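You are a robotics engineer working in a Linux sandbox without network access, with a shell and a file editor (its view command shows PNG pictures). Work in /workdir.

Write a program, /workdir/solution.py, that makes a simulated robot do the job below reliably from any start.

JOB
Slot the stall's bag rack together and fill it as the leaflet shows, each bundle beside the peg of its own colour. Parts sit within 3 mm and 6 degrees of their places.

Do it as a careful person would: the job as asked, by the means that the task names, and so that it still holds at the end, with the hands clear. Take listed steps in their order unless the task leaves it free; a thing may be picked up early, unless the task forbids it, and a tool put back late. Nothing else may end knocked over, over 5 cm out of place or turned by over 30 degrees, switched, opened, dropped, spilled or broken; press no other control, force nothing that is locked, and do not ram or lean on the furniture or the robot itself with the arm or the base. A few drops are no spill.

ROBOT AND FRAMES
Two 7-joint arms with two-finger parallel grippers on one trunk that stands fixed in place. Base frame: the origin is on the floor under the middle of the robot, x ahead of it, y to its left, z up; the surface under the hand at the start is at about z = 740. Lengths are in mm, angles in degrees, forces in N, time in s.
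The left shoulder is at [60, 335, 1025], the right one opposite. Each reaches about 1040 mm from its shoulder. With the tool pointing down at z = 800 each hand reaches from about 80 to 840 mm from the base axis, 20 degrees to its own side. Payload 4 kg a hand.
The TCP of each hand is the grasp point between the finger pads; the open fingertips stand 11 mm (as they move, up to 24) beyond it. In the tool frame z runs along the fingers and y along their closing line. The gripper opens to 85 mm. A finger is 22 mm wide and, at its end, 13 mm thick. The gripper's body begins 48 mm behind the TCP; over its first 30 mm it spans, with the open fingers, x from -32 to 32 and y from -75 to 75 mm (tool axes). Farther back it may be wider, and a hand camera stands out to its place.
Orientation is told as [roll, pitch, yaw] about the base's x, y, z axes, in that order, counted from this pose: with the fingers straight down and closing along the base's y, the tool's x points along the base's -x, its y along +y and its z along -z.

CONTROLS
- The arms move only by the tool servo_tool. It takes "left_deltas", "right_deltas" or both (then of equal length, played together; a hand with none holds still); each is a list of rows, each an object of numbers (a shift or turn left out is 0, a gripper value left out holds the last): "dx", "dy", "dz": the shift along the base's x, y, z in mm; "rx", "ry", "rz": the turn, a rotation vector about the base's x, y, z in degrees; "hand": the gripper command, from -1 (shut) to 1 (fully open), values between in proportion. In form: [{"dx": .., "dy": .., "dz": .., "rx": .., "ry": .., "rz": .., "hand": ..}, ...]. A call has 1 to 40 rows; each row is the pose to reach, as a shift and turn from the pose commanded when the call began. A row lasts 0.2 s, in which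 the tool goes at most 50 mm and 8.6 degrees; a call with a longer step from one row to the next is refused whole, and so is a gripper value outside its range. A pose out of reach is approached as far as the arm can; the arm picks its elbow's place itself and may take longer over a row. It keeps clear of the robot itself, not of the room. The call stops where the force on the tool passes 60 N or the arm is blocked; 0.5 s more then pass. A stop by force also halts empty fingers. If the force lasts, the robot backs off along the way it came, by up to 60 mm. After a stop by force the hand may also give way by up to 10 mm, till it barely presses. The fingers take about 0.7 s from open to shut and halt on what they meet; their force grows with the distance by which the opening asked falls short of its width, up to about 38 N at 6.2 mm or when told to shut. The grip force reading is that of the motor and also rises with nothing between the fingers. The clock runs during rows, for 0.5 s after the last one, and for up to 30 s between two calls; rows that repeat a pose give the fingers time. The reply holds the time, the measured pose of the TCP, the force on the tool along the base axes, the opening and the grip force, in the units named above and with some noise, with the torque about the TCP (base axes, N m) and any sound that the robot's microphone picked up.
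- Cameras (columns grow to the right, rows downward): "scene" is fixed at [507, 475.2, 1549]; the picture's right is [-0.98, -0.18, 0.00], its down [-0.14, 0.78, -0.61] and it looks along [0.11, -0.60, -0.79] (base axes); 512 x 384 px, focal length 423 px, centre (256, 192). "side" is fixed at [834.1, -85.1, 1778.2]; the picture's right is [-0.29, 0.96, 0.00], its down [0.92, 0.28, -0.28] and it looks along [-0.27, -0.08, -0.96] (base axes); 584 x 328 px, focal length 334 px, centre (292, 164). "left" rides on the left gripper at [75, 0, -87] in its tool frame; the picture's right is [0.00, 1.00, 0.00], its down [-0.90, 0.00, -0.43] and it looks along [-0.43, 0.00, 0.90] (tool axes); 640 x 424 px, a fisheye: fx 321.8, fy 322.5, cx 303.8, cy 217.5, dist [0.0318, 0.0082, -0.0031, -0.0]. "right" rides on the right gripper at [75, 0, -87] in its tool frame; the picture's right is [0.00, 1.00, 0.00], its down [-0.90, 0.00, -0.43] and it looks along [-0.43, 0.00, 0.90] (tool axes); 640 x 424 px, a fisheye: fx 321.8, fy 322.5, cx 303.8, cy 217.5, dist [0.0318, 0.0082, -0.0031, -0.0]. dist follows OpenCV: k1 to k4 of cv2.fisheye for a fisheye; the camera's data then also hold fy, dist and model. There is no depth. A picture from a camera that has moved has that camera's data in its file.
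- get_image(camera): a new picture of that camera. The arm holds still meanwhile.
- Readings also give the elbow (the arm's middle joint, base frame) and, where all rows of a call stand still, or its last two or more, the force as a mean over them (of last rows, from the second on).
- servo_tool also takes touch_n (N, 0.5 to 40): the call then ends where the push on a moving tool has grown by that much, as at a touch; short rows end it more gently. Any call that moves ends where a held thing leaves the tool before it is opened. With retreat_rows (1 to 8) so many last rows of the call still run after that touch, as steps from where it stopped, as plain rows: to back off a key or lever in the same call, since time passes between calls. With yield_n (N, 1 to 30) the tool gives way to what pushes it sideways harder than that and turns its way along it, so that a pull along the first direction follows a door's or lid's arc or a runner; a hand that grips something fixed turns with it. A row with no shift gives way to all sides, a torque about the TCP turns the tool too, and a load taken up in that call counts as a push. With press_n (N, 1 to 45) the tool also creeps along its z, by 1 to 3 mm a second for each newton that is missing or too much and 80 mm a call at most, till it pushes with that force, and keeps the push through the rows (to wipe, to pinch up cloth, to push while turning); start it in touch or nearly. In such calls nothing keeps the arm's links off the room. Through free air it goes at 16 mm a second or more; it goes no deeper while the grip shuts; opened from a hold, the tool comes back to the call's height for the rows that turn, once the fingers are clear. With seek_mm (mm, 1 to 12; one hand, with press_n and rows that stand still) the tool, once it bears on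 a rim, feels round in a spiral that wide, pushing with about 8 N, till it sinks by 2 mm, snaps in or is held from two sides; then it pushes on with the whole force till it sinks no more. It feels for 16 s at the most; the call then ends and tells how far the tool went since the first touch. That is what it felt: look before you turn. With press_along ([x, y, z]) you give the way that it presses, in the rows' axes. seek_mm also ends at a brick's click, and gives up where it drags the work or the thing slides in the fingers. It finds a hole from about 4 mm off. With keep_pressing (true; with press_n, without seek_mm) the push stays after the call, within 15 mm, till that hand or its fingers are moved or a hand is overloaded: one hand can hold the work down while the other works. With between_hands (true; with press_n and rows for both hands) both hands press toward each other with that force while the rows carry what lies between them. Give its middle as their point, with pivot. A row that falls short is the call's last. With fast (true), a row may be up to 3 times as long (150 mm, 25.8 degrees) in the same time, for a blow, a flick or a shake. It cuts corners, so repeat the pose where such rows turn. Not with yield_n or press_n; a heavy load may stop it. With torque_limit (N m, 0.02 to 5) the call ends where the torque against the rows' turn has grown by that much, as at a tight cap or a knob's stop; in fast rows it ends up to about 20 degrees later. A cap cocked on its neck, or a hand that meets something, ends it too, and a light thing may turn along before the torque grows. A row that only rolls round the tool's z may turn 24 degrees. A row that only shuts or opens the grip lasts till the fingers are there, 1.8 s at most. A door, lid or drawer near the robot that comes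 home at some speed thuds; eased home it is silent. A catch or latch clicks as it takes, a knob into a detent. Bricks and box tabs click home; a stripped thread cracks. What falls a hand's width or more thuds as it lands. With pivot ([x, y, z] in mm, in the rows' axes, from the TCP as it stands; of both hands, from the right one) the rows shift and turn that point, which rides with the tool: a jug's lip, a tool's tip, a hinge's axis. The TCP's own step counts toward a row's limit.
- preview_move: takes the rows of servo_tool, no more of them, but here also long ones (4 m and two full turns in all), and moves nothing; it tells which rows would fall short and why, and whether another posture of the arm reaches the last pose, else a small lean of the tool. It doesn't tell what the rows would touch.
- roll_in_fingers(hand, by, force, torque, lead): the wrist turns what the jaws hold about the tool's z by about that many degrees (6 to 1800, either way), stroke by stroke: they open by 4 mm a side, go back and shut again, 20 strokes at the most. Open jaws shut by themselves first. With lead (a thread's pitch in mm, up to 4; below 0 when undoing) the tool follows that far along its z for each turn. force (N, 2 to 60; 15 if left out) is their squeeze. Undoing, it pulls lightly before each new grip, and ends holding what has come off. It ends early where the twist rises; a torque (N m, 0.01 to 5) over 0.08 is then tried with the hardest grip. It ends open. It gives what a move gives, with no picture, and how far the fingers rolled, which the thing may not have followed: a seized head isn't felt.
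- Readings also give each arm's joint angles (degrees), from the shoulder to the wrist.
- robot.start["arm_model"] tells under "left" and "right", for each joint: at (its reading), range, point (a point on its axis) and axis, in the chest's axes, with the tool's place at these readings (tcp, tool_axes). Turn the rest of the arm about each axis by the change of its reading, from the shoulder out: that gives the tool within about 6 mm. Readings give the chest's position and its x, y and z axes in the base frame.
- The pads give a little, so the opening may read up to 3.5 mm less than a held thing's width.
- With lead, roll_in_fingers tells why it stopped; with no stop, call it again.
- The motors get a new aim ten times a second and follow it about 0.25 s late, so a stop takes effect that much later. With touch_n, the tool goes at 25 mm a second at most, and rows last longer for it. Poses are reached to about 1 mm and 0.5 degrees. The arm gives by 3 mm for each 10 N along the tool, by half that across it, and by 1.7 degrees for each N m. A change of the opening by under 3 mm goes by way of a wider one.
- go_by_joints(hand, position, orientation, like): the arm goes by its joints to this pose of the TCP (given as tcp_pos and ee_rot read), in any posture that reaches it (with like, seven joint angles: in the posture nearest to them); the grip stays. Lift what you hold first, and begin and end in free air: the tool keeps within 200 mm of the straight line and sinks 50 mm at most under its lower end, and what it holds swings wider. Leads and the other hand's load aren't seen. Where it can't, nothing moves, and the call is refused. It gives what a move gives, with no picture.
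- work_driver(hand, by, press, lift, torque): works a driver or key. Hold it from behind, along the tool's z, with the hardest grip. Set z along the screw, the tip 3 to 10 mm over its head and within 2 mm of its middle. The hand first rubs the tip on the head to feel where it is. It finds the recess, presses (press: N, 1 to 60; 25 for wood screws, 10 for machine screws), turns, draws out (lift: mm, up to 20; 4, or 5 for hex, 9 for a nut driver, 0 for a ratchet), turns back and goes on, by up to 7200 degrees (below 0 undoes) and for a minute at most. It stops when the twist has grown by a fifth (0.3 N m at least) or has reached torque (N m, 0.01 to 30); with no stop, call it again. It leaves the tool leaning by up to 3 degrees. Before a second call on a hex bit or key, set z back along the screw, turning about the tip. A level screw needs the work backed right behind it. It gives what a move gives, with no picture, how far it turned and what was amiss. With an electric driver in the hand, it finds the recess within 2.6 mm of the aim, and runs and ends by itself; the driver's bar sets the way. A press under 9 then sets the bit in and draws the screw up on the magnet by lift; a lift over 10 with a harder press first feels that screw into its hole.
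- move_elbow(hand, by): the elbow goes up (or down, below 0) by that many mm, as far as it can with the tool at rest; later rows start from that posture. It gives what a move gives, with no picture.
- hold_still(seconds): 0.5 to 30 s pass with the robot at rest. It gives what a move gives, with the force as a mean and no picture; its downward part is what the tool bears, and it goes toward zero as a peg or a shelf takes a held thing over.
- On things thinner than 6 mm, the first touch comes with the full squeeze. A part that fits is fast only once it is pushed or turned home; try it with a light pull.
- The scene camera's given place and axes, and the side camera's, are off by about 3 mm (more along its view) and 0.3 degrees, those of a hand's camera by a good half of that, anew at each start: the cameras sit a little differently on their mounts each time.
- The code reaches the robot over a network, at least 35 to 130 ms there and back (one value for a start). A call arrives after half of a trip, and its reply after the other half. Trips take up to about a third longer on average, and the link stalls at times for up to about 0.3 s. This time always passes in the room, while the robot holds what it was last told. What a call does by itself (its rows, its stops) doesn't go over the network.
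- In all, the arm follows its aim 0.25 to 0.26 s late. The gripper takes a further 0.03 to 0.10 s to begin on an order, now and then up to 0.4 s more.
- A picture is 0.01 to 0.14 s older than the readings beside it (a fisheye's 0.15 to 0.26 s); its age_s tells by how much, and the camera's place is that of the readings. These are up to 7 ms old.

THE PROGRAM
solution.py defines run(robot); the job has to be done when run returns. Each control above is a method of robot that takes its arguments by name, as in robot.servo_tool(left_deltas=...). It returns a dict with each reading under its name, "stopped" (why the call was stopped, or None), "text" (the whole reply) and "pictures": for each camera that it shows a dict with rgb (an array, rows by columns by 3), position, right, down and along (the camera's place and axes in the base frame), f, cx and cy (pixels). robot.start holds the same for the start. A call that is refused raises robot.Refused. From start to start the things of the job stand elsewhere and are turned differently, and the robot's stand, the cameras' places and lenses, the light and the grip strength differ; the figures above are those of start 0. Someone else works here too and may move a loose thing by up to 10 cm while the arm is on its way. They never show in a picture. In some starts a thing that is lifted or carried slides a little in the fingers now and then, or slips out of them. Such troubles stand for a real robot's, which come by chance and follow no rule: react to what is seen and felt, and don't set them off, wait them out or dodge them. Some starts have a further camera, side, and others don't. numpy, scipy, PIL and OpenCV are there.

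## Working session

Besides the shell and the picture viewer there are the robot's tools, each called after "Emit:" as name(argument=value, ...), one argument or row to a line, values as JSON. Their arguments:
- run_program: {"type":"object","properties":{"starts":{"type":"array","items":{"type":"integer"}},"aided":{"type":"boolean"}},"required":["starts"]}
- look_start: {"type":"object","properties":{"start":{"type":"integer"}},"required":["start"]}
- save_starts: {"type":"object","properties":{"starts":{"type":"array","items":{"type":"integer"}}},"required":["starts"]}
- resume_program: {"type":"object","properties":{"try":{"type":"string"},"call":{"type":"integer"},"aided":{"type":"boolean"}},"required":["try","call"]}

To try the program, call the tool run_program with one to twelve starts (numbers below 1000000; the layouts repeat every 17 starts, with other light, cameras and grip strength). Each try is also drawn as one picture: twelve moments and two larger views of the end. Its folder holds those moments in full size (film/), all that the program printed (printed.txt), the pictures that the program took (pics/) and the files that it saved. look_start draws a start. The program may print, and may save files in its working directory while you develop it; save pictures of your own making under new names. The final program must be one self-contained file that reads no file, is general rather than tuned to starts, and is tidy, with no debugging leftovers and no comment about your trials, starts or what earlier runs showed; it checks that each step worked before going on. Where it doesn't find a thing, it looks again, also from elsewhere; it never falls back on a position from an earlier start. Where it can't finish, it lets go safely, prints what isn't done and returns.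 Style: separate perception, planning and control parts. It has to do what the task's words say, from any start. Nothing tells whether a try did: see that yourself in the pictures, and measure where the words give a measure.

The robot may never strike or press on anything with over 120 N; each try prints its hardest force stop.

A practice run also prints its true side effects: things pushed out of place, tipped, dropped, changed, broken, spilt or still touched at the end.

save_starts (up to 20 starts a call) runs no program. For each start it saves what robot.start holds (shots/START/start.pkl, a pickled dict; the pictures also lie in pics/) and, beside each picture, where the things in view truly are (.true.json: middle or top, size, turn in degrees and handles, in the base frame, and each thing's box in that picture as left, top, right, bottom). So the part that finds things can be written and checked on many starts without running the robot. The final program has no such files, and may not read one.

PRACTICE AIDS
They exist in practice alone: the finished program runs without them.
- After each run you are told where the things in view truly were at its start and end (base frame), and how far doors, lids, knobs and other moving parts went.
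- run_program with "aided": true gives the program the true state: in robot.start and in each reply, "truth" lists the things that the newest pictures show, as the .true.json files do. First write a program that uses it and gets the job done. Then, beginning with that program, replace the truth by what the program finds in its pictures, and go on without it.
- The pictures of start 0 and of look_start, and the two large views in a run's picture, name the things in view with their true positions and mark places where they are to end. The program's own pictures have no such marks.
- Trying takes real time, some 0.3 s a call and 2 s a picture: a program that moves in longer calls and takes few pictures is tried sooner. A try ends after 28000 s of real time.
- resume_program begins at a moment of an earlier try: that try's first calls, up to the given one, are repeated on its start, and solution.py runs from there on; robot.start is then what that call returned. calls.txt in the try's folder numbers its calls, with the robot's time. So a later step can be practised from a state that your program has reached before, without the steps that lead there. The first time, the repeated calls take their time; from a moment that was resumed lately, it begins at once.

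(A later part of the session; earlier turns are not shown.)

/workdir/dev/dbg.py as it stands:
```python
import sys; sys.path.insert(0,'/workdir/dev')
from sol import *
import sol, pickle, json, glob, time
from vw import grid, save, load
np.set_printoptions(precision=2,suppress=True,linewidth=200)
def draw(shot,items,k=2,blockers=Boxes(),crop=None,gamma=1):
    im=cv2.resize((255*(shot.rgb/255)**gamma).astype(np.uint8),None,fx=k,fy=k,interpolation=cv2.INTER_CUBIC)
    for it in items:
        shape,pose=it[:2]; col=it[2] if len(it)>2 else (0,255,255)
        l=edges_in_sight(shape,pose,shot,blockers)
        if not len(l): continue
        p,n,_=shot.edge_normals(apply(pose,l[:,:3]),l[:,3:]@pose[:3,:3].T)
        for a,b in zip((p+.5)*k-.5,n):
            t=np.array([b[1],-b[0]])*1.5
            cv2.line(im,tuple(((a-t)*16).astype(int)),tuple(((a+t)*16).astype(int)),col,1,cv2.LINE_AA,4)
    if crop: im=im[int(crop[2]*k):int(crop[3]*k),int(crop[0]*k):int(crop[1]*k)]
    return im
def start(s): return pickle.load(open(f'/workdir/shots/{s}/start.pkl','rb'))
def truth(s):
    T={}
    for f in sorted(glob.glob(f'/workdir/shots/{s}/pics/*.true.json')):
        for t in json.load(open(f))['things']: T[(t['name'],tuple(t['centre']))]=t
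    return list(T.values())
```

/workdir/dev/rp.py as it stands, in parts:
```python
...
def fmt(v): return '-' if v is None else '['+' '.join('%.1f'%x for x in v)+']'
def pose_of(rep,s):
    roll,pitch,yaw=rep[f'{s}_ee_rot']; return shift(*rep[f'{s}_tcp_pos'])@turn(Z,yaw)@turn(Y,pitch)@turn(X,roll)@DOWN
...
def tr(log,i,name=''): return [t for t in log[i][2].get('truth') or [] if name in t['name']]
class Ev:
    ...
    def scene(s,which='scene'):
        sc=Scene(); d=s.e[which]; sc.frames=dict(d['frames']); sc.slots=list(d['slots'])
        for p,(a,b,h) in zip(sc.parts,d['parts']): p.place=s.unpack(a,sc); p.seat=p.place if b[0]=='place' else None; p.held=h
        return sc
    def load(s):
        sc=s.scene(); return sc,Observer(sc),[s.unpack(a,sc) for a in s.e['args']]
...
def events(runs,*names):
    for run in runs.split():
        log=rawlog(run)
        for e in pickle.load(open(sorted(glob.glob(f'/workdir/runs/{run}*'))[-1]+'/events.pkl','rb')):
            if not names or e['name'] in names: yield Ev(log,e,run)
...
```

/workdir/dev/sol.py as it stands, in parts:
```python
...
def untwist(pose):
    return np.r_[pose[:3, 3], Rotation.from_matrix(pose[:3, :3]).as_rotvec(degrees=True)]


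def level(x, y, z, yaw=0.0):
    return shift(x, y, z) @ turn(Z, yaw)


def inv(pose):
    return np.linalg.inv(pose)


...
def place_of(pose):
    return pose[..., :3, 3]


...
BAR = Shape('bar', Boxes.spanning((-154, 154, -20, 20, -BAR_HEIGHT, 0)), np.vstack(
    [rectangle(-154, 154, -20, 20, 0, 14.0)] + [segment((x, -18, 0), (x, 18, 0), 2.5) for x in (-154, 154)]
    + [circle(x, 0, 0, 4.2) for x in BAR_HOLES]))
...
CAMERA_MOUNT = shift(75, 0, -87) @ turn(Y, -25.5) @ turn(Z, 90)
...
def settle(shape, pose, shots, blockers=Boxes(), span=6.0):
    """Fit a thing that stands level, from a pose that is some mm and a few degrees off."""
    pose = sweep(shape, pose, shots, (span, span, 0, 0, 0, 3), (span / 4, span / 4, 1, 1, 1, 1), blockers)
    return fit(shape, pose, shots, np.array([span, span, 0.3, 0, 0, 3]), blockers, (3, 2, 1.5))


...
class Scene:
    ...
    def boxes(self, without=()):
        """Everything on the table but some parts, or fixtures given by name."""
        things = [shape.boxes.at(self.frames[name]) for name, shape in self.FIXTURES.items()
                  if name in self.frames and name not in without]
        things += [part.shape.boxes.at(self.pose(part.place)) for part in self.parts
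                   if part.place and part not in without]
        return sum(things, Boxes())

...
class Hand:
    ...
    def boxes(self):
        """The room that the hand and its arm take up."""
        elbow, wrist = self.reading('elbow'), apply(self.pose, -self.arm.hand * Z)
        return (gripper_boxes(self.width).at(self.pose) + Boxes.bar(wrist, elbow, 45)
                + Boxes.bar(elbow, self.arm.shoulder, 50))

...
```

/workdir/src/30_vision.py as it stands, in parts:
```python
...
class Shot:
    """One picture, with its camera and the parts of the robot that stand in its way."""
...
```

```bash
cd /workdir/dev; export OMP_NUM_THREADS=1; cat > k5.py <<'EOF'
from rp import *
for ev in events(sys.argv[1],'find_missing'):
    if ev.i<32:
        _,ob,args=ev.load(); shots=args[0]; sc=ev.scene('after')
        ts=sorted(tr(ev.log,0,'post'),key=lambda t:t['centre'][0]); true=np.array([ts[0]['centre'][0]-78,ts[0]['centre'][1],760])
        out=[]
        for s in shots[4:]:
            m=settle(BAR,level(*true,0),[s],sc.boxes(['bar']),6.0); out.append(fmt((place_of(m.pose)-true)[:2])+'%.1f'%m.support if m.count>25 else '-')
        mounts=[untwist(inv(CAMERA_MOUNT)@inv(pose_of(ev.log[s._i[0]-1][2],s._i[1]))@s.pose) for s in (shots[0],shots[-1])]
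        p=ev.log[0][2]['pictures']['right']; given=Shot(dict(p,rgb=cv2.imdecode(p['rgb'],1))).pose
        print(ev.run,fmt(place_of(sc.frames['bar'])-true),*out,'| R',fmt(mounts[1]),'given',fmt(untwist(inv(CAMERA_MOUNT)@inv(pose_of(ev.log[0][2],'right'))@given)))
EOF
python3 k5.py "$(cd ../runs; echo 015_* 011_start{18,21,24,25,26,27,28,31,32,33})"
```

```text
015_start34 [0.0 -1.1 -0.7] [0.4 -1.1]0.9 [-0.4 -2.6]1.0 [-0.1 -2.5]0.9 [2.9 -2.0]0.9 [3.8 -0.6]0.9 [1.1 1.9]0.9 [0.0 0.2]0.9 | R [1.1 0.7 1.0 -0.0 0.1 -0.1] given [0.6 -0.5 -0.8 -0.1 -0.1 0.1]
015_start36 [2.0 -1.3 -0.3] [2.1 -0.4]0.8 [1.7 -0.4]0.9 [0.8 -1.7]1.0 [1.8 -4.9]0.9 [4.3 -1.9]0.9 [3.0 3.0]0.9 [1.8 1.8]0.9 | R [-0.7 0.9 -2.1 0.1 0.1 -0.2] given [-1.2 0.2 0.3 0.1 -0.0 0.0]
015_start37 [1.6 1.4 -0.6] [0.9 -1.9]0.8 [1.2 -2.9]0.9 [-0.7 -0.8]0.9 [3.9 -1.6]0.9 [4.8 0.1]0.8 [2.4 1.6]1.0 [0.6 2.9]0.9 | R [-1.4 1.7 -0.6 0.2 0.3 -0.0] given [-0.2 -0.6 -0.8 -0.1 0.1 0.1]
015_start38 [1.3 -1.4 0.3] [0.9 -1.4]0.8 [1.9 -1.2]0.7 [0.2 -1.6]1.0 [4.4 -2.7]0.8 [3.7 -1.2]0.8 [1.1 1.6]0.8 [1.1 3.3]0.9 | R [0.5 -0.5 -0.1 0.2 -0.0 -0.1] given [1.5 0.1 0.2 0.0 -0.0 -0.1]
015_start39 [0.4 0.0 -0.9] [0.5 -2.1]0.8 [0.9 -1.4]0.9 [0.2 -1.0]0.9 [3.7 -2.3]0.9 [-1.3 -0.2]0.7 [0.3 0.3]0.8 [0.6 2.6]0.8 | R [-0.1 -0.2 -2.4 0.3 0.2 0.1] given [0.1 0.5 -1.7 -0.0 -0.1 0.0]
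015_start44 [1.3 0.7 0.4] [1.6 -0.1]0.8 [3.1 0.7]0.9 [1.2 0.8]1.0 [1.2 1.8]0.8 [1.2 1.6]0.8 [0.2 0.7]0.9 [0.8 -0.4]0.9 | R [-0.7 -3.8 0.7 -0.1 -0.2 0.2] given [-1.8 -0.1 0.6 0.1 0.2 -0.1]
015_start47 [4.3 0.6 -0.4] [1.5 -0.9]0.7 [2.6 -1.5]0.9 [4.5 0.1]0.8 [4.0 -0.9]0.9 [4.1 0.3]0.8 [2.1 0.5]0.7 [-0.4 1.4]0.9 | R [0.8 0.8 0.2 0.3 -0.0 -0.0] given [-0.0 -1.9 -0.4 -0.2 -0.1 0.1]
011_start18 [1.0 0.3 -0.2] [0.8 -1.7]0.8 [0.6 -1.8]0.9 [-1.6 -0.9]1.0 [2.2 -1.1]0.8 [4.8 0.8]0.7 [-0.3 0.9]0.9 [1.0 2.3]0.9 | R [-0.1 1.2 -1.5 0.3 0.0 -0.2] given [-0.5 1.5 -0.2 -0.1 -0.1 0.1]
011_start21 [0.7 -0.6 0.7] [-0.1 -1.3]0.8 [0.4 -0.6]0.8 [-1.1 0.4]1.0 [0.2 -1.0]0.7 [3.6 -0.2]0.7 [0.3 -0.5]0.8 [1.6 1.6]0.9 | R [0.8 -0.0 -5.5 0.1 0.2 -0.0] given [-0.5 0.7 -0.8 0.0 0.0 0.0]
011_start24 [3.0 0.5 1.0] [0.3 -2.2]0.9 [3.3 -4.5]0.9 [3.4 -2.3]0.8 [0.9 -1.4]0.6 [5.3 0.9]0.7 [1.3 1.4]0.8 [1.4 0.4]0.9 | R [-0.5 -0.0 0.7 -0.0 0.0 -0.2] given [-0.4 -0.0 -0.3 -0.1 -0.0 -0.1]
011_start25 [-0.2 1.2 -0.8] [-0.5 -0.4]0.8 [3.0 -0.1]0.8 [0.3 -3.4]0.9 [3.6 -1.4]0.8 [3.1 -0.0]0.6 [-0.4 1.0]0.8 [-0.1 1.3]0.9 | R [0.3 1.0 -0.5 0.2 -0.0 -0.2] given [1.0 0.5 -0.7 0.2 0.0 0.0]
011_start26 [1.8 0.9 -0.2] [1.9 0.4]0.7 [1.9 -1.0]0.6 [4.1 -1.8]0.9 [4.3 -1.8]0.9 [3.7 -0.4]0.9 [1.3 1.2]1.0 [1.0 1.0]0.9 | R [0.3 0.9 -1.1 0.2 0.2 -0.2] given [1.0 0.6 -0.3 0.0 -0.1 -0.0]
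011_start27 [1.8 0.8 -1.0] [2.2 -1.2]0.8 [2.9 -2.8]0.9 [0.9 -1.2]1.0 [4.3 -1.8]0.8 [2.2 0.5]0.6 [-3.2 1.7]0.9 [-0.2 1.5]0.9 | R [-0.6 0.5 -2.4 -0.0 -0.1 -0.1] given [0.5 0.2 -1.2 0.0 0.0 -0.0]
011_start28 [0.1 -0.6 -0.4] [1.3 -0.6]0.8 [2.5 -2.5]0.9 [-0.2 -1.3]1.0 [2.6 -1.2]0.7 [4.0 1.1]0.7 [0.8 -0.5]0.8 [-0.2 -0.4]0.9 | R [-0.4 -0.6 1.1 0.1 -0.1 -0.1] given [1.1 1.2 -0.3 0.1 -0.1 -0.1]
011_start31 [1.0 -0.4 -1.0] [0.7 -0.8]0.8 [0.9 -4.0]0.9 [0.4 -3.2]1.0 [2.4 -1.6]0.8 [3.6 -0.3]0.8 [0.5 2.3]0.8 [2.0 2.7]0.9 | R [0.3 -0.8 -4.1 0.4 0.1 -0.3] given [-0.2 -1.0 1.4 0.1 -0.1 0.0]
011_start32 [1.2 0.1 -0.6] [1.4 -1.5]0.8 [1.2 -1.9]0.9 [0.0 -0.6]0.9 [3.3 -1.5]0.9 [3.8 -0.8]0.9 [1.2 0.7]0.9 [1.2 0.4]0.9 | R [-1.5 0.8 1.7 -0.1 0.0 -0.1] given [-0.4 -1.2 -0.5 0.2 0.0 0.0]
011_start33 [0.9 2.0 -1.0] [1.3 -1.5]0.8 [1.7 -2.7]0.9 [0.5 -2.1]0.8 [0.5 -3.9]0.9 [4.4 -0.4]0.8 [0.5 1.6]0.9 [0.6 2.4]0.9 | R [-2.7 0.7 0.0 -0.1 0.2 -0.0] given [0.0 -0.4 -0.2 0.1 0.1 0.1]
```

```bash
cd /workdir; ls; ls src dev runs | head -150; wc -l src/*.py
```

```text
dev
pics
runs
shots
solution.py
src
start0
tt.py
v
dev:
arm_model0.txt
b1.py
b2.py
ba.py
ba2.py
ba3.py
build.py
d.sh
d1.py
d2.py
dbg.py
drop.py
e1.py
e2.py
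e3.py
e4.py
e5.py
ed.py
f1.py
f2.py
f3.py
f4.py
g1.py
g2.py
g3.py
g4.py
g5.py
g6.py
g7.py
k1.py
k2.py
k3.py
k4.py
k5.py
lay0.pkl
lay1.pkl
lay10.pkl
lay11.pkl
lay12.pkl
lay13.pkl
lay14.pkl
lay15.pkl
lay16.pkl
lay2.pkl
lay3.pkl
lay4.pkl
lay5.pkl
lay6.pkl
lay7.pkl
lay8.pkl
lay9.pkl
lib0.py
mkev.py
mkset.py
moved.py
n.py
o1.py
o2.py
o3.py
o4.py
o5.py
o6.py
p1.py
plan1.py
rp.py
run_survey.py
s2.py
s3.py
slides.py
sol.py
sol_010.py
sv.py
t1.py
t2.py
t3.py
t4.py
vw.py
wrap.py

runs:
002_start0
003_start0
004_start0
005_start1
005_start2
006_start0
006_start3
006_start4
006_start5
006_start6
006_start7
006_start8
006_start9
007_start10
007_start11
007_start12
007_start13
007_start14
007_start15
007_start16
008_start0
009_start0
009_start12
009_start5
010_start0
010_start12
010_start13
010_start2
010_start3
010_start5
011_start18
011_start19
011_start21
011_start23
011_start24
011_start25
011_start26
011_start27
011_start28
011_start31
011_start32
011_start33
012_start24
013_start5
014_start5
015_start34
015_start36
015_start37
015_start38
015_start39
015_start44
015_start47

src:
00_head.py
10_geom.py
20_shapes.py
30_vision.py
35_find.py
40_scene.py
45_observe.py
50_reach.py
55_plan.py
60_control.py
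70_job.py
    17 src/00_head.py
   143 src/10_geom.py
   182 src/20_shapes.py
   218 src/30_vision.py
   281 src/35_find.py
   140 src/40_scene.py
   170 src/45_observe.py
   105 src/50_reach.py
   349 src/55_plan.py
   125 src/60_control.py
   301 src/70_job.py
  2031 total
```

```bash
cd /workdir; cat src/00_head.py src/10_geom.py src/20_shapes.py
```

```text
"""Assemble the stall's bag rack as its leaflet shows, and fill it.

The leaflet's steps: two slotted sides into the base's grooves, five cross walls onto them, four pegs into
the base, two posts, the sign into the posts, and each bundle beside the peg of its colour.

Lengths are in mm and angles in degrees; a pose is a 4 x 4 matrix in the robot's base frame.
"""
import copy
import itertools
from dataclasses import dataclass
from functools import cached_property

import cv2
import numpy as np
from scipy import ndimage
from scipy.spatial.transform import Rotation


# ======================================================================================================
# Geometry
# ======================================================================================================

X, Y, Z = np.eye(3)


def shift(x=0.0, y=0.0, z=0.0):
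    pose = np.eye(4)
    pose[:3, 3] = x, y, z
    return pose


def turn(axis, degrees=1.0):
    pose = np.eye(4)
    pose[:3, :3] = Rotation.from_rotvec(np.multiply(axis, degrees), degrees=True).as_matrix()
    return pose


def twist(six):
    return shift(*six[:3]) @ turn(six[3:])


def untwist(pose):
    return np.r_[pose[:3, 3], Rotation.from_matrix(pose[:3, :3]).as_rotvec(degrees=True)]


def level(x, y, z, yaw=0.0):
    return shift(x, y, z) @ turn(Z, yaw)


def inv(pose):
    return np.linalg.inv(pose)


def apply(pose, points):
    return np.asarray(points, float) @ np.swapaxes(pose[..., :3, :3], -1, -2) + (
        pose[:3, 3] if pose.ndim == 2 else pose[..., None, :3, 3])


def place_of(pose):
    return pose[..., :3, 3]


def yaw_of(pose):
    return float(np.degrees(np.arctan2(pose[1, 0], pose[0, 0])))


def length(vectors):
    return np.linalg.norm(vectors, axis=-1)


def unit(vectors):
    return vectors / np.maximum(length(vectors), 1e-9)[..., None]


def angle(a, b):
    return np.degrees(np.arccos(np.clip(np.sum(unit(a) * unit(b), -1), -1, 1)))


def wrap(degrees):
    return (degrees + 180.0) % 360.0 - 180.0


def distance(a, b):
    return float(length(place_of(a) - place_of(b)))


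def swing(a, b):
    """The shortest turn that takes direction a to direction b, as a rotation vector."""
    return unit(np.cross(a, b)) * angle(a, b)


class Boxes:
    """A set of oriented boxes, for clearances and lines of sight."""

    def __init__(self, poses=(), halves=()):
        self.poses = np.reshape(poses, (-1, 4, 4)).astype(float)
        self.halves = np.reshape(halves, (-1, 3)).astype(float)

    @classmethod
    def spanning(cls, *spans):
        """Boxes given as (x0, x1, y0, y1, z0, z1)."""
        spans = np.reshape(spans, (-1, 3, 2))
        return cls([shift(*s.mean(1)) for s in spans], abs(spans[..., 1] - spans[..., 0]) / 2)

    @classmethod
    def bar(cls, a, b, half):
        return cls([shift(*(a + b) / 2) @ turn(swing(Z, b - a))], [(half, half, length(b - a) / 2 + half)])

    def __add__(self, other):
        return Boxes(np.concatenate([self.poses, other.poses]), np.concatenate([self.halves, other.halves]))

    def at(self, pose):
        return Boxes(pose @ self.poses, self.halves)

    def near(self, point, reach):
        keep = self.distances(point[None])[0] < reach
        return Boxes(self.poses[keep], self.halves[keep])

    def grown(self, by):
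        return Boxes(self.poses, np.maximum(self.halves + by, 0.05))

    def corners(self):
        signs = np.array(list(itertools.product((-1, 1), repeat=3)))
        return apply(self.poses, signs * self.halves[:, None]).reshape(-1, 3)

    def local(self, points):
        """Points in every box's own axes: points by boxes by 3."""
        axes = self.poses[:, :3, :3]
        turned = points @ axes.transpose(1, 0, 2).reshape(3, -1)
        return turned.reshape(len(points), len(axes), 3) - np.einsum('bi,bij->bj', place_of(self.poses), axes)

    def distances(self, points):
        return length(np.maximum(abs(self.local(points)) - self.halves, 0))

    def hide(self, eye, points):
        """Which of the points cannot be seen from the eye."""
        start = self.local(eye[None])
        ray = self.local(points) - start
        ray = np.where(abs(ray) < 1e-9, 1e-9, ray)
        a, b = (-self.halves - start) / ray, (self.halves - start) / ray
        enter, leave = np.minimum(a, b).max(2), np.maximum(a, b).min(2)
        return ((enter < leave) & (enter < 1) & (enter > 0)).any(1)

    def gaps(self, poses, others, limit=25.0):
        """Clearance from the other boxes, up to limit, with this set carried to each of the poses."""
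        mine = (poses[:, None] @ self.poses).reshape(-1, 4, 4)
        halves = np.tile(self.halves, (len(poses), 1))
        extent = (abs(mine[:, :3, :3]) @ halves[..., None])[:, None, :, 0] + limit
        extent = extent + (abs(others.poses[:, :3, :3]) @ others.halves[..., None])[..., 0]
        i, j = np.nonzero((abs(place_of(mine)[:, None] - place_of(others.poses)) < extent).all(2))
        axes_a, axes_b = mine[i, :3, :3].transpose(0, 2, 1), others.poses[j, :3, :3].transpose(0, 2, 1)
        crossed = unit(np.cross(axes_a[:, :, None], axes_b[:, None]).reshape(-1, 9, 3) + 1e-7 * axes_a[:, :1])
        axes = np.concatenate([axes_a, axes_b, crossed], 1)
        apart = abs(axes @ (place_of(others.poses[j]) - place_of(mine[i]))[..., None])
        apart -= abs(axes @ mine[i, :3, :3]) @ halves[i, :, None]
        apart -= abs(axes @ others.poses[j, :3, :3]) @ others.halves[j, :, None]
        result = np.full(len(poses), limit)
        np.minimum.at(result, i // len(self.halves), apart[..., 0].max(1, initial=-1e9))
        return result


# ======================================================================================================
# The kit and the gripper
# ======================================================================================================

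def segment(a, b, spacing=8.0):
    """Samples along a straight edge: rows of a point and the edge's direction."""
    a, b = np.asarray(a, float), np.asarray(b, float)
    count = max(2, int(round(length(b - a) / spacing)))
    inset = min(0.35, 2.0 / length(b - a))
    along = np.linspace(inset, 1 - inset, count)[:, None]
    return np.hstack([a + along * (b - a), np.tile(unit(b - a), (count, 1))])


def loop(corners, spacing=8.0):
    return np.vstack([segment(a, b, spacing) for a, b in zip(corners, np.roll(corners, -1, 0))])


def rectangle(x0, x1, y0, y1, z, spacing=8.0):
    return loop([(x0, y0, z), (x1, y0, z), (x1, y1, z), (x0, y1, z)], spacing)


def circle(x, y, z, radius, count=10):
    a = np.arange(count) * 2 * np.pi / count
    return np.c_[x + radius * np.cos(a), y + radius * np.sin(a), z + 0 * a, -np.sin(a), np.cos(a), 0 * a]


def prism(outline, thickness, spacing=8.0):
    """The edges of an outline in the x-z plane that is extruded along y."""
    half = thickness / 2
    faces = [loop([(x, y, z) for x, z in outline], spacing) for y in (-half, half)]
    return np.vstack(faces + [segment((x, -half, z), (x, half, z), 1.5 + thickness / 12) for x, z in outline])


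def notched(width, height, slots=(), slot_width=6.4, depth=0.0):
    """A plate's outline with slots cut from its top edge (depth > 0) or its bottom edge (depth < 0)."""
    w, h = width / 2, height / 2 * (-1 if depth < 0 else 1)
    outline = [(w, h), (w, -h), (-w, -h), (-w, h)]
    for x in slots:
        x0, x1 = x - slot_width / 2, x + slot_width / 2
        outline += [(x0, h), (x0, h - depth), (x1, h - depth), (x1, h)]
    return outline


class Shape:
    """A thing's model: the boxes that it fills and the edges that it shows."""

    def __init__(self, name, boxes, lines):
        self.name, self.boxes, self.lines = name, boxes, lines
        corners = boxes.corners()
        self.size = corners.max(0) - corners.min(0)

    def edges(self, eye):
        """The edge samples that the thing itself leaves in sight of an eye, given in its own frame."""
        return self.lines[~self.boxes.grown(-0.4).hide(eye, self.lines[:, :3])]


class PegShape(Shape):
    """A round head on a stem; the origin is the middle of the head and the stem points along -z."""
    RADIUS, HALF, STEM_RADIUS, TIP = 9.5, 10.0, 4.0, -24.0

    def __init__(self):
        boxes = Boxes.spanning((-8.5, 8.5, -8.5, 8.5, -self.HALF, self.HALF), (-4, 4, -4, 4, self.TIP, -self.HALF))
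        super().__init__('peg', boxes, np.zeros((0, 6)))
        self.size = np.array([19.0, 19.0, 34.0])

    def edges(self, eye):
        head = self.outline(eye, self.RADIUS, -self.HALF, self.HALF, 1.0)
        stem = self.outline(eye, self.STEM_RADIUS, self.TIP, -self.HALF, 0.5)
        ray = eye - stem[:, :3]
        sight = stem[:, None, :3] + np.linspace(1, 30, 20)[:, None] * unit(ray)[:, None]
        hidden = ((length(sight[..., :2]) < self.RADIUS + 0.5) & (abs(sight[..., 2]) < self.HALF)).any(1)
        return np.vstack([head, stem[~hidden & (stem[:, 2] < -self.HALF - 1)]])

    @staticmethod
    def outline(eye, radius, low, high, bevel):
        toward = np.arctan2(eye[1], eye[0])
        spread = np.arccos(min(1.0, radius / max(length(eye[:2]), 1e-6)))
        rows = []
        for z, outward in ((low, -1), (high, 1)):
            rim = circle(0, 0, z - outward * bevel * 0.4, radius - bevel * 0.4, int(radius * 3))
            facing = rim[:, :2] @ eye[:2] > radius ** 2
            rows.append(rim[facing != ((eye[2] - z) * outward > 0)])
        if spread > 0.3:
            for a in (toward - spread, toward + spread):
                x, y = radius * np.cos(a), radius * np.sin(a)
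                rows.append(segment((x, y, low), (x, y, high), 3.0))
        return np.vstack(rows)


def plate(name, width, thickness, height, **slots):
    boxes = Boxes([np.eye(4)], [(width / 2, thickness / 2, height / 2)])
    return Shape(name, boxes, prism(notched(width, height, **slots), thickness))


COLOURS = ('red', 'green', 'purple', 'orange')        # from the sign's end to the front, as on the leaflet
# Paints, by hue, least saturation and how far brightness makes up for saturation (see tones_of).
PAINTS = {'red': (10, 0.45, 0), 'green': (-147, 0.3, 0), 'purple': (68, 0.33, 0), 'orange': (-54, 0.54, 0.7),
          'teal': (172, 0.22, 0), 'wood': (-52, 0.13, 0)}
WALL_Y = (96.0, 48.0, 0.0, -48.0, -96.0)
BAY_Y = (72.0, 24.0, -24.0, -72.0)
GROOVE_X, PEG_X, POST_X, POST_Y = 88.5, 122.0, 60.0, 132.0
BASE_HEIGHT, BAR_HEIGHT, SOCKET_DEPTH = 22.0, 20.0, 14.0
POST_SLOT, SIGN_NOTCH, BAND = 26.0, 12.0, 13.0
TABLE, STAND_FLOOR = 740.0, 6.0
WORKSPACE = (180, 980, -700, 560)
BAR_HOLES = (-130.0, -78.0, -26.0, 26.0)
BAR_POSTS = (78.0, 130.0)

SIDE = plate('side', 228, 6, 68, slots=WALL_Y[::-1], slot_width=7.0, depth=27.0)
WALL = plate('wall', 208, 6, 64, slots=(-GROOVE_X, GROOVE_X), depth=-27.0)
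SIGN = plate('sign', 200, 4, 70, slots=(-POST_X, POST_X), slot_width=16.4, depth=-SIGN_NOTCH)
SIGN.lines = np.vstack([SIGN.lines] + [                                # its printed panels
    loop([(-94.5, y, -19.6), (94.5, y, -19.6), (94.5, y, 29.5), (-94.5, y, 29.5)], 12.0) for y in (-2, 2)])
POST = plate('post', 16, 16, 140, slots=(0,), slot_width=4.4, depth=POST_SLOT)
POST.lines = POST.lines[:, [1, 0, 2, 4, 3, 5]]                         # its slot runs along x, as the sign does
BUNDLE = plate('bundle', 163, 34, 103)
BUNDLE.lines = np.vstack([BUNDLE.lines] + [                            # its band
    segment((x, y, z), end, spacing) for x in (-BAND, BAND) for y, z in ((-17, 51.5), (17, -51.5))
    for end, spacing in (((x, -y, z), 3.0), ((x, y, -z), 10.0))])
PEG = PegShape()

# The rack's frame lies on the base's top face, midway between the grooves: x toward the pegs, y toward the sign.
BASE_OUTLINE = (-107.75, 138.25, -126.0, 152.0)
BASE = Shape('base', Boxes.spanning((*BASE_OUTLINE, -BASE_HEIGHT, 0)), np.vstack(
    [rectangle(*BASE_OUTLINE, 0, 16.0)]
    + [rectangle(x - 3.2, x + 3.2, -114.2, 114.2, 0, 10.0) for x in (-GROOVE_X, GROOVE_X)]
    + [rectangle(x - 8.2, x + 8.2, POST_Y - 8.2, POST_Y + 8.2, 0, 4.0) for x in (-POST_X, POST_X)]
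    + [circle(PEG_X, y, 0, 4.2) for y in BAY_Y]))
# The bar in which the pegs and posts are kept; its frame lies on its top face with x toward the posts.
BAR = Shape('bar', Boxes.spanning((-154, 154, -20, 20, -BAR_HEIGHT, 0)), np.vstack(
    [rectangle(-154, 154, -20, 20, 0, 14.0)] + [segment((x, -18, 0), (x, 18, 0), 2.5) for x in (-154, 154)]
    + [circle(x, 0, 0, 4.2) for x in BAR_HOLES]))

# The plates' stand; its frame lies on the table, with x along the plates.
STAND = Shape('stand', Boxes.spanning((-76, 76, -165, 165, 0, 20)), np.zeros((0, 6)))
# The leaflet's board; its frame lies midway on its foot, with z up the board and x out of its back.
LEAFLET = Shape('leaflet', Boxes.spanning((0, 4, -210, 210, 0, 300)),
                loop([(0, -210, 0), (0, 210, 0), (0, 210, 300), (0, -210, 300)], 14.0))
LEAFLET_LEAN = 30.0

# The edges of the open finger pads in the tool frame, by which a hand's camera is located on its mount.
PADS = Shape('pads', Boxes.spanning((0, 1, 0, 1, -301, -300)), np.vstack([
    segment(np.multiply(a, (1, side, 1)), np.multiply(b, (1, side, 1)), spacing)
    for side in (-1, 1) for a, b, spacing in (
        ((11, 42.9, -24), (11, 42.9, 8), 3), ((11, 49.6, -24), (11, 49.6, 8), 3),
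        ((11, 42.9, 10.2), (11, 49.6, 10.2), 1.2), ((11, 42.9, -26.7), (11, 49.6, -26.7), 1.2),
        ((9, 42.6, 10.2), (-8, 42.6, 10.2), 2), ((-10.1, 42.6, -22), (-10.1, 42.6, 6), 3))]))
CAMERA_MOUNT = shift(75, 0, -87) @ turn(Y, -25.5) @ turn(Z, 90)
DOWN = turn(Y, 180)                                   # the tool's axes with the fingers straight down


def finger_reach(width):
    """How far the fingertips stand beyond the TCP at an opening."""
    return float(np.interp(width, (0, 20, 35, 47, 65, 85), (24.0, 23.6, 22.5, 21.0, 17.3, 11.0)))


def sliding_freedoms(grip):
    """Which of a held part's six freedoms the pads leave open, given its pose in the tool frame."""
    closing = abs(grip[1, :3]) > 0.7
    return np.r_[~closing, closing]


def gripper_boxes(width):
    """The hand at an opening, in the tool frame."""
    y, tip = width / 2, finger_reach(width)
    pairs = [(-11, 11, y, y + 13, tip - 45, tip),                      # finger
             (-13, 13, y + 3, y + 32, tip - 57, tip - 43),             # its lever
             (-13, 13, y + 25, y + 35, tip - 57, tip - 27),            # the lever's heel
             (-19.5, 19.5, min(y + 3, 6), y + 17, -60, tip - 45),      # inner link
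             (-15, 15, 57, 75, -95, -36),                              # outer link
             (-30, 30, 20, 40, -100, -62)]
    mirrored = [(x0, x1, -y1, -y0, z0, z1) for x0, x1, y0, y1, z0, z1 in pairs]
    return Boxes.spanning(*pairs, *mirrored,
                          (-30, 30, -24, 24, -100, -49),               # palm
                          (-15, 15, -57, 57, -95, -72),
                          (-38, 38, -38, 38, -310, -100),              # wrist
                          (-54, -29, -17, 17, -122, -82),
                          (38, 99, -16, 16, -128, -90),                # camera
                          (63, 90, -16, 16, -90, -83),
                          (35, 82, -46, 46, -180, -128))
```

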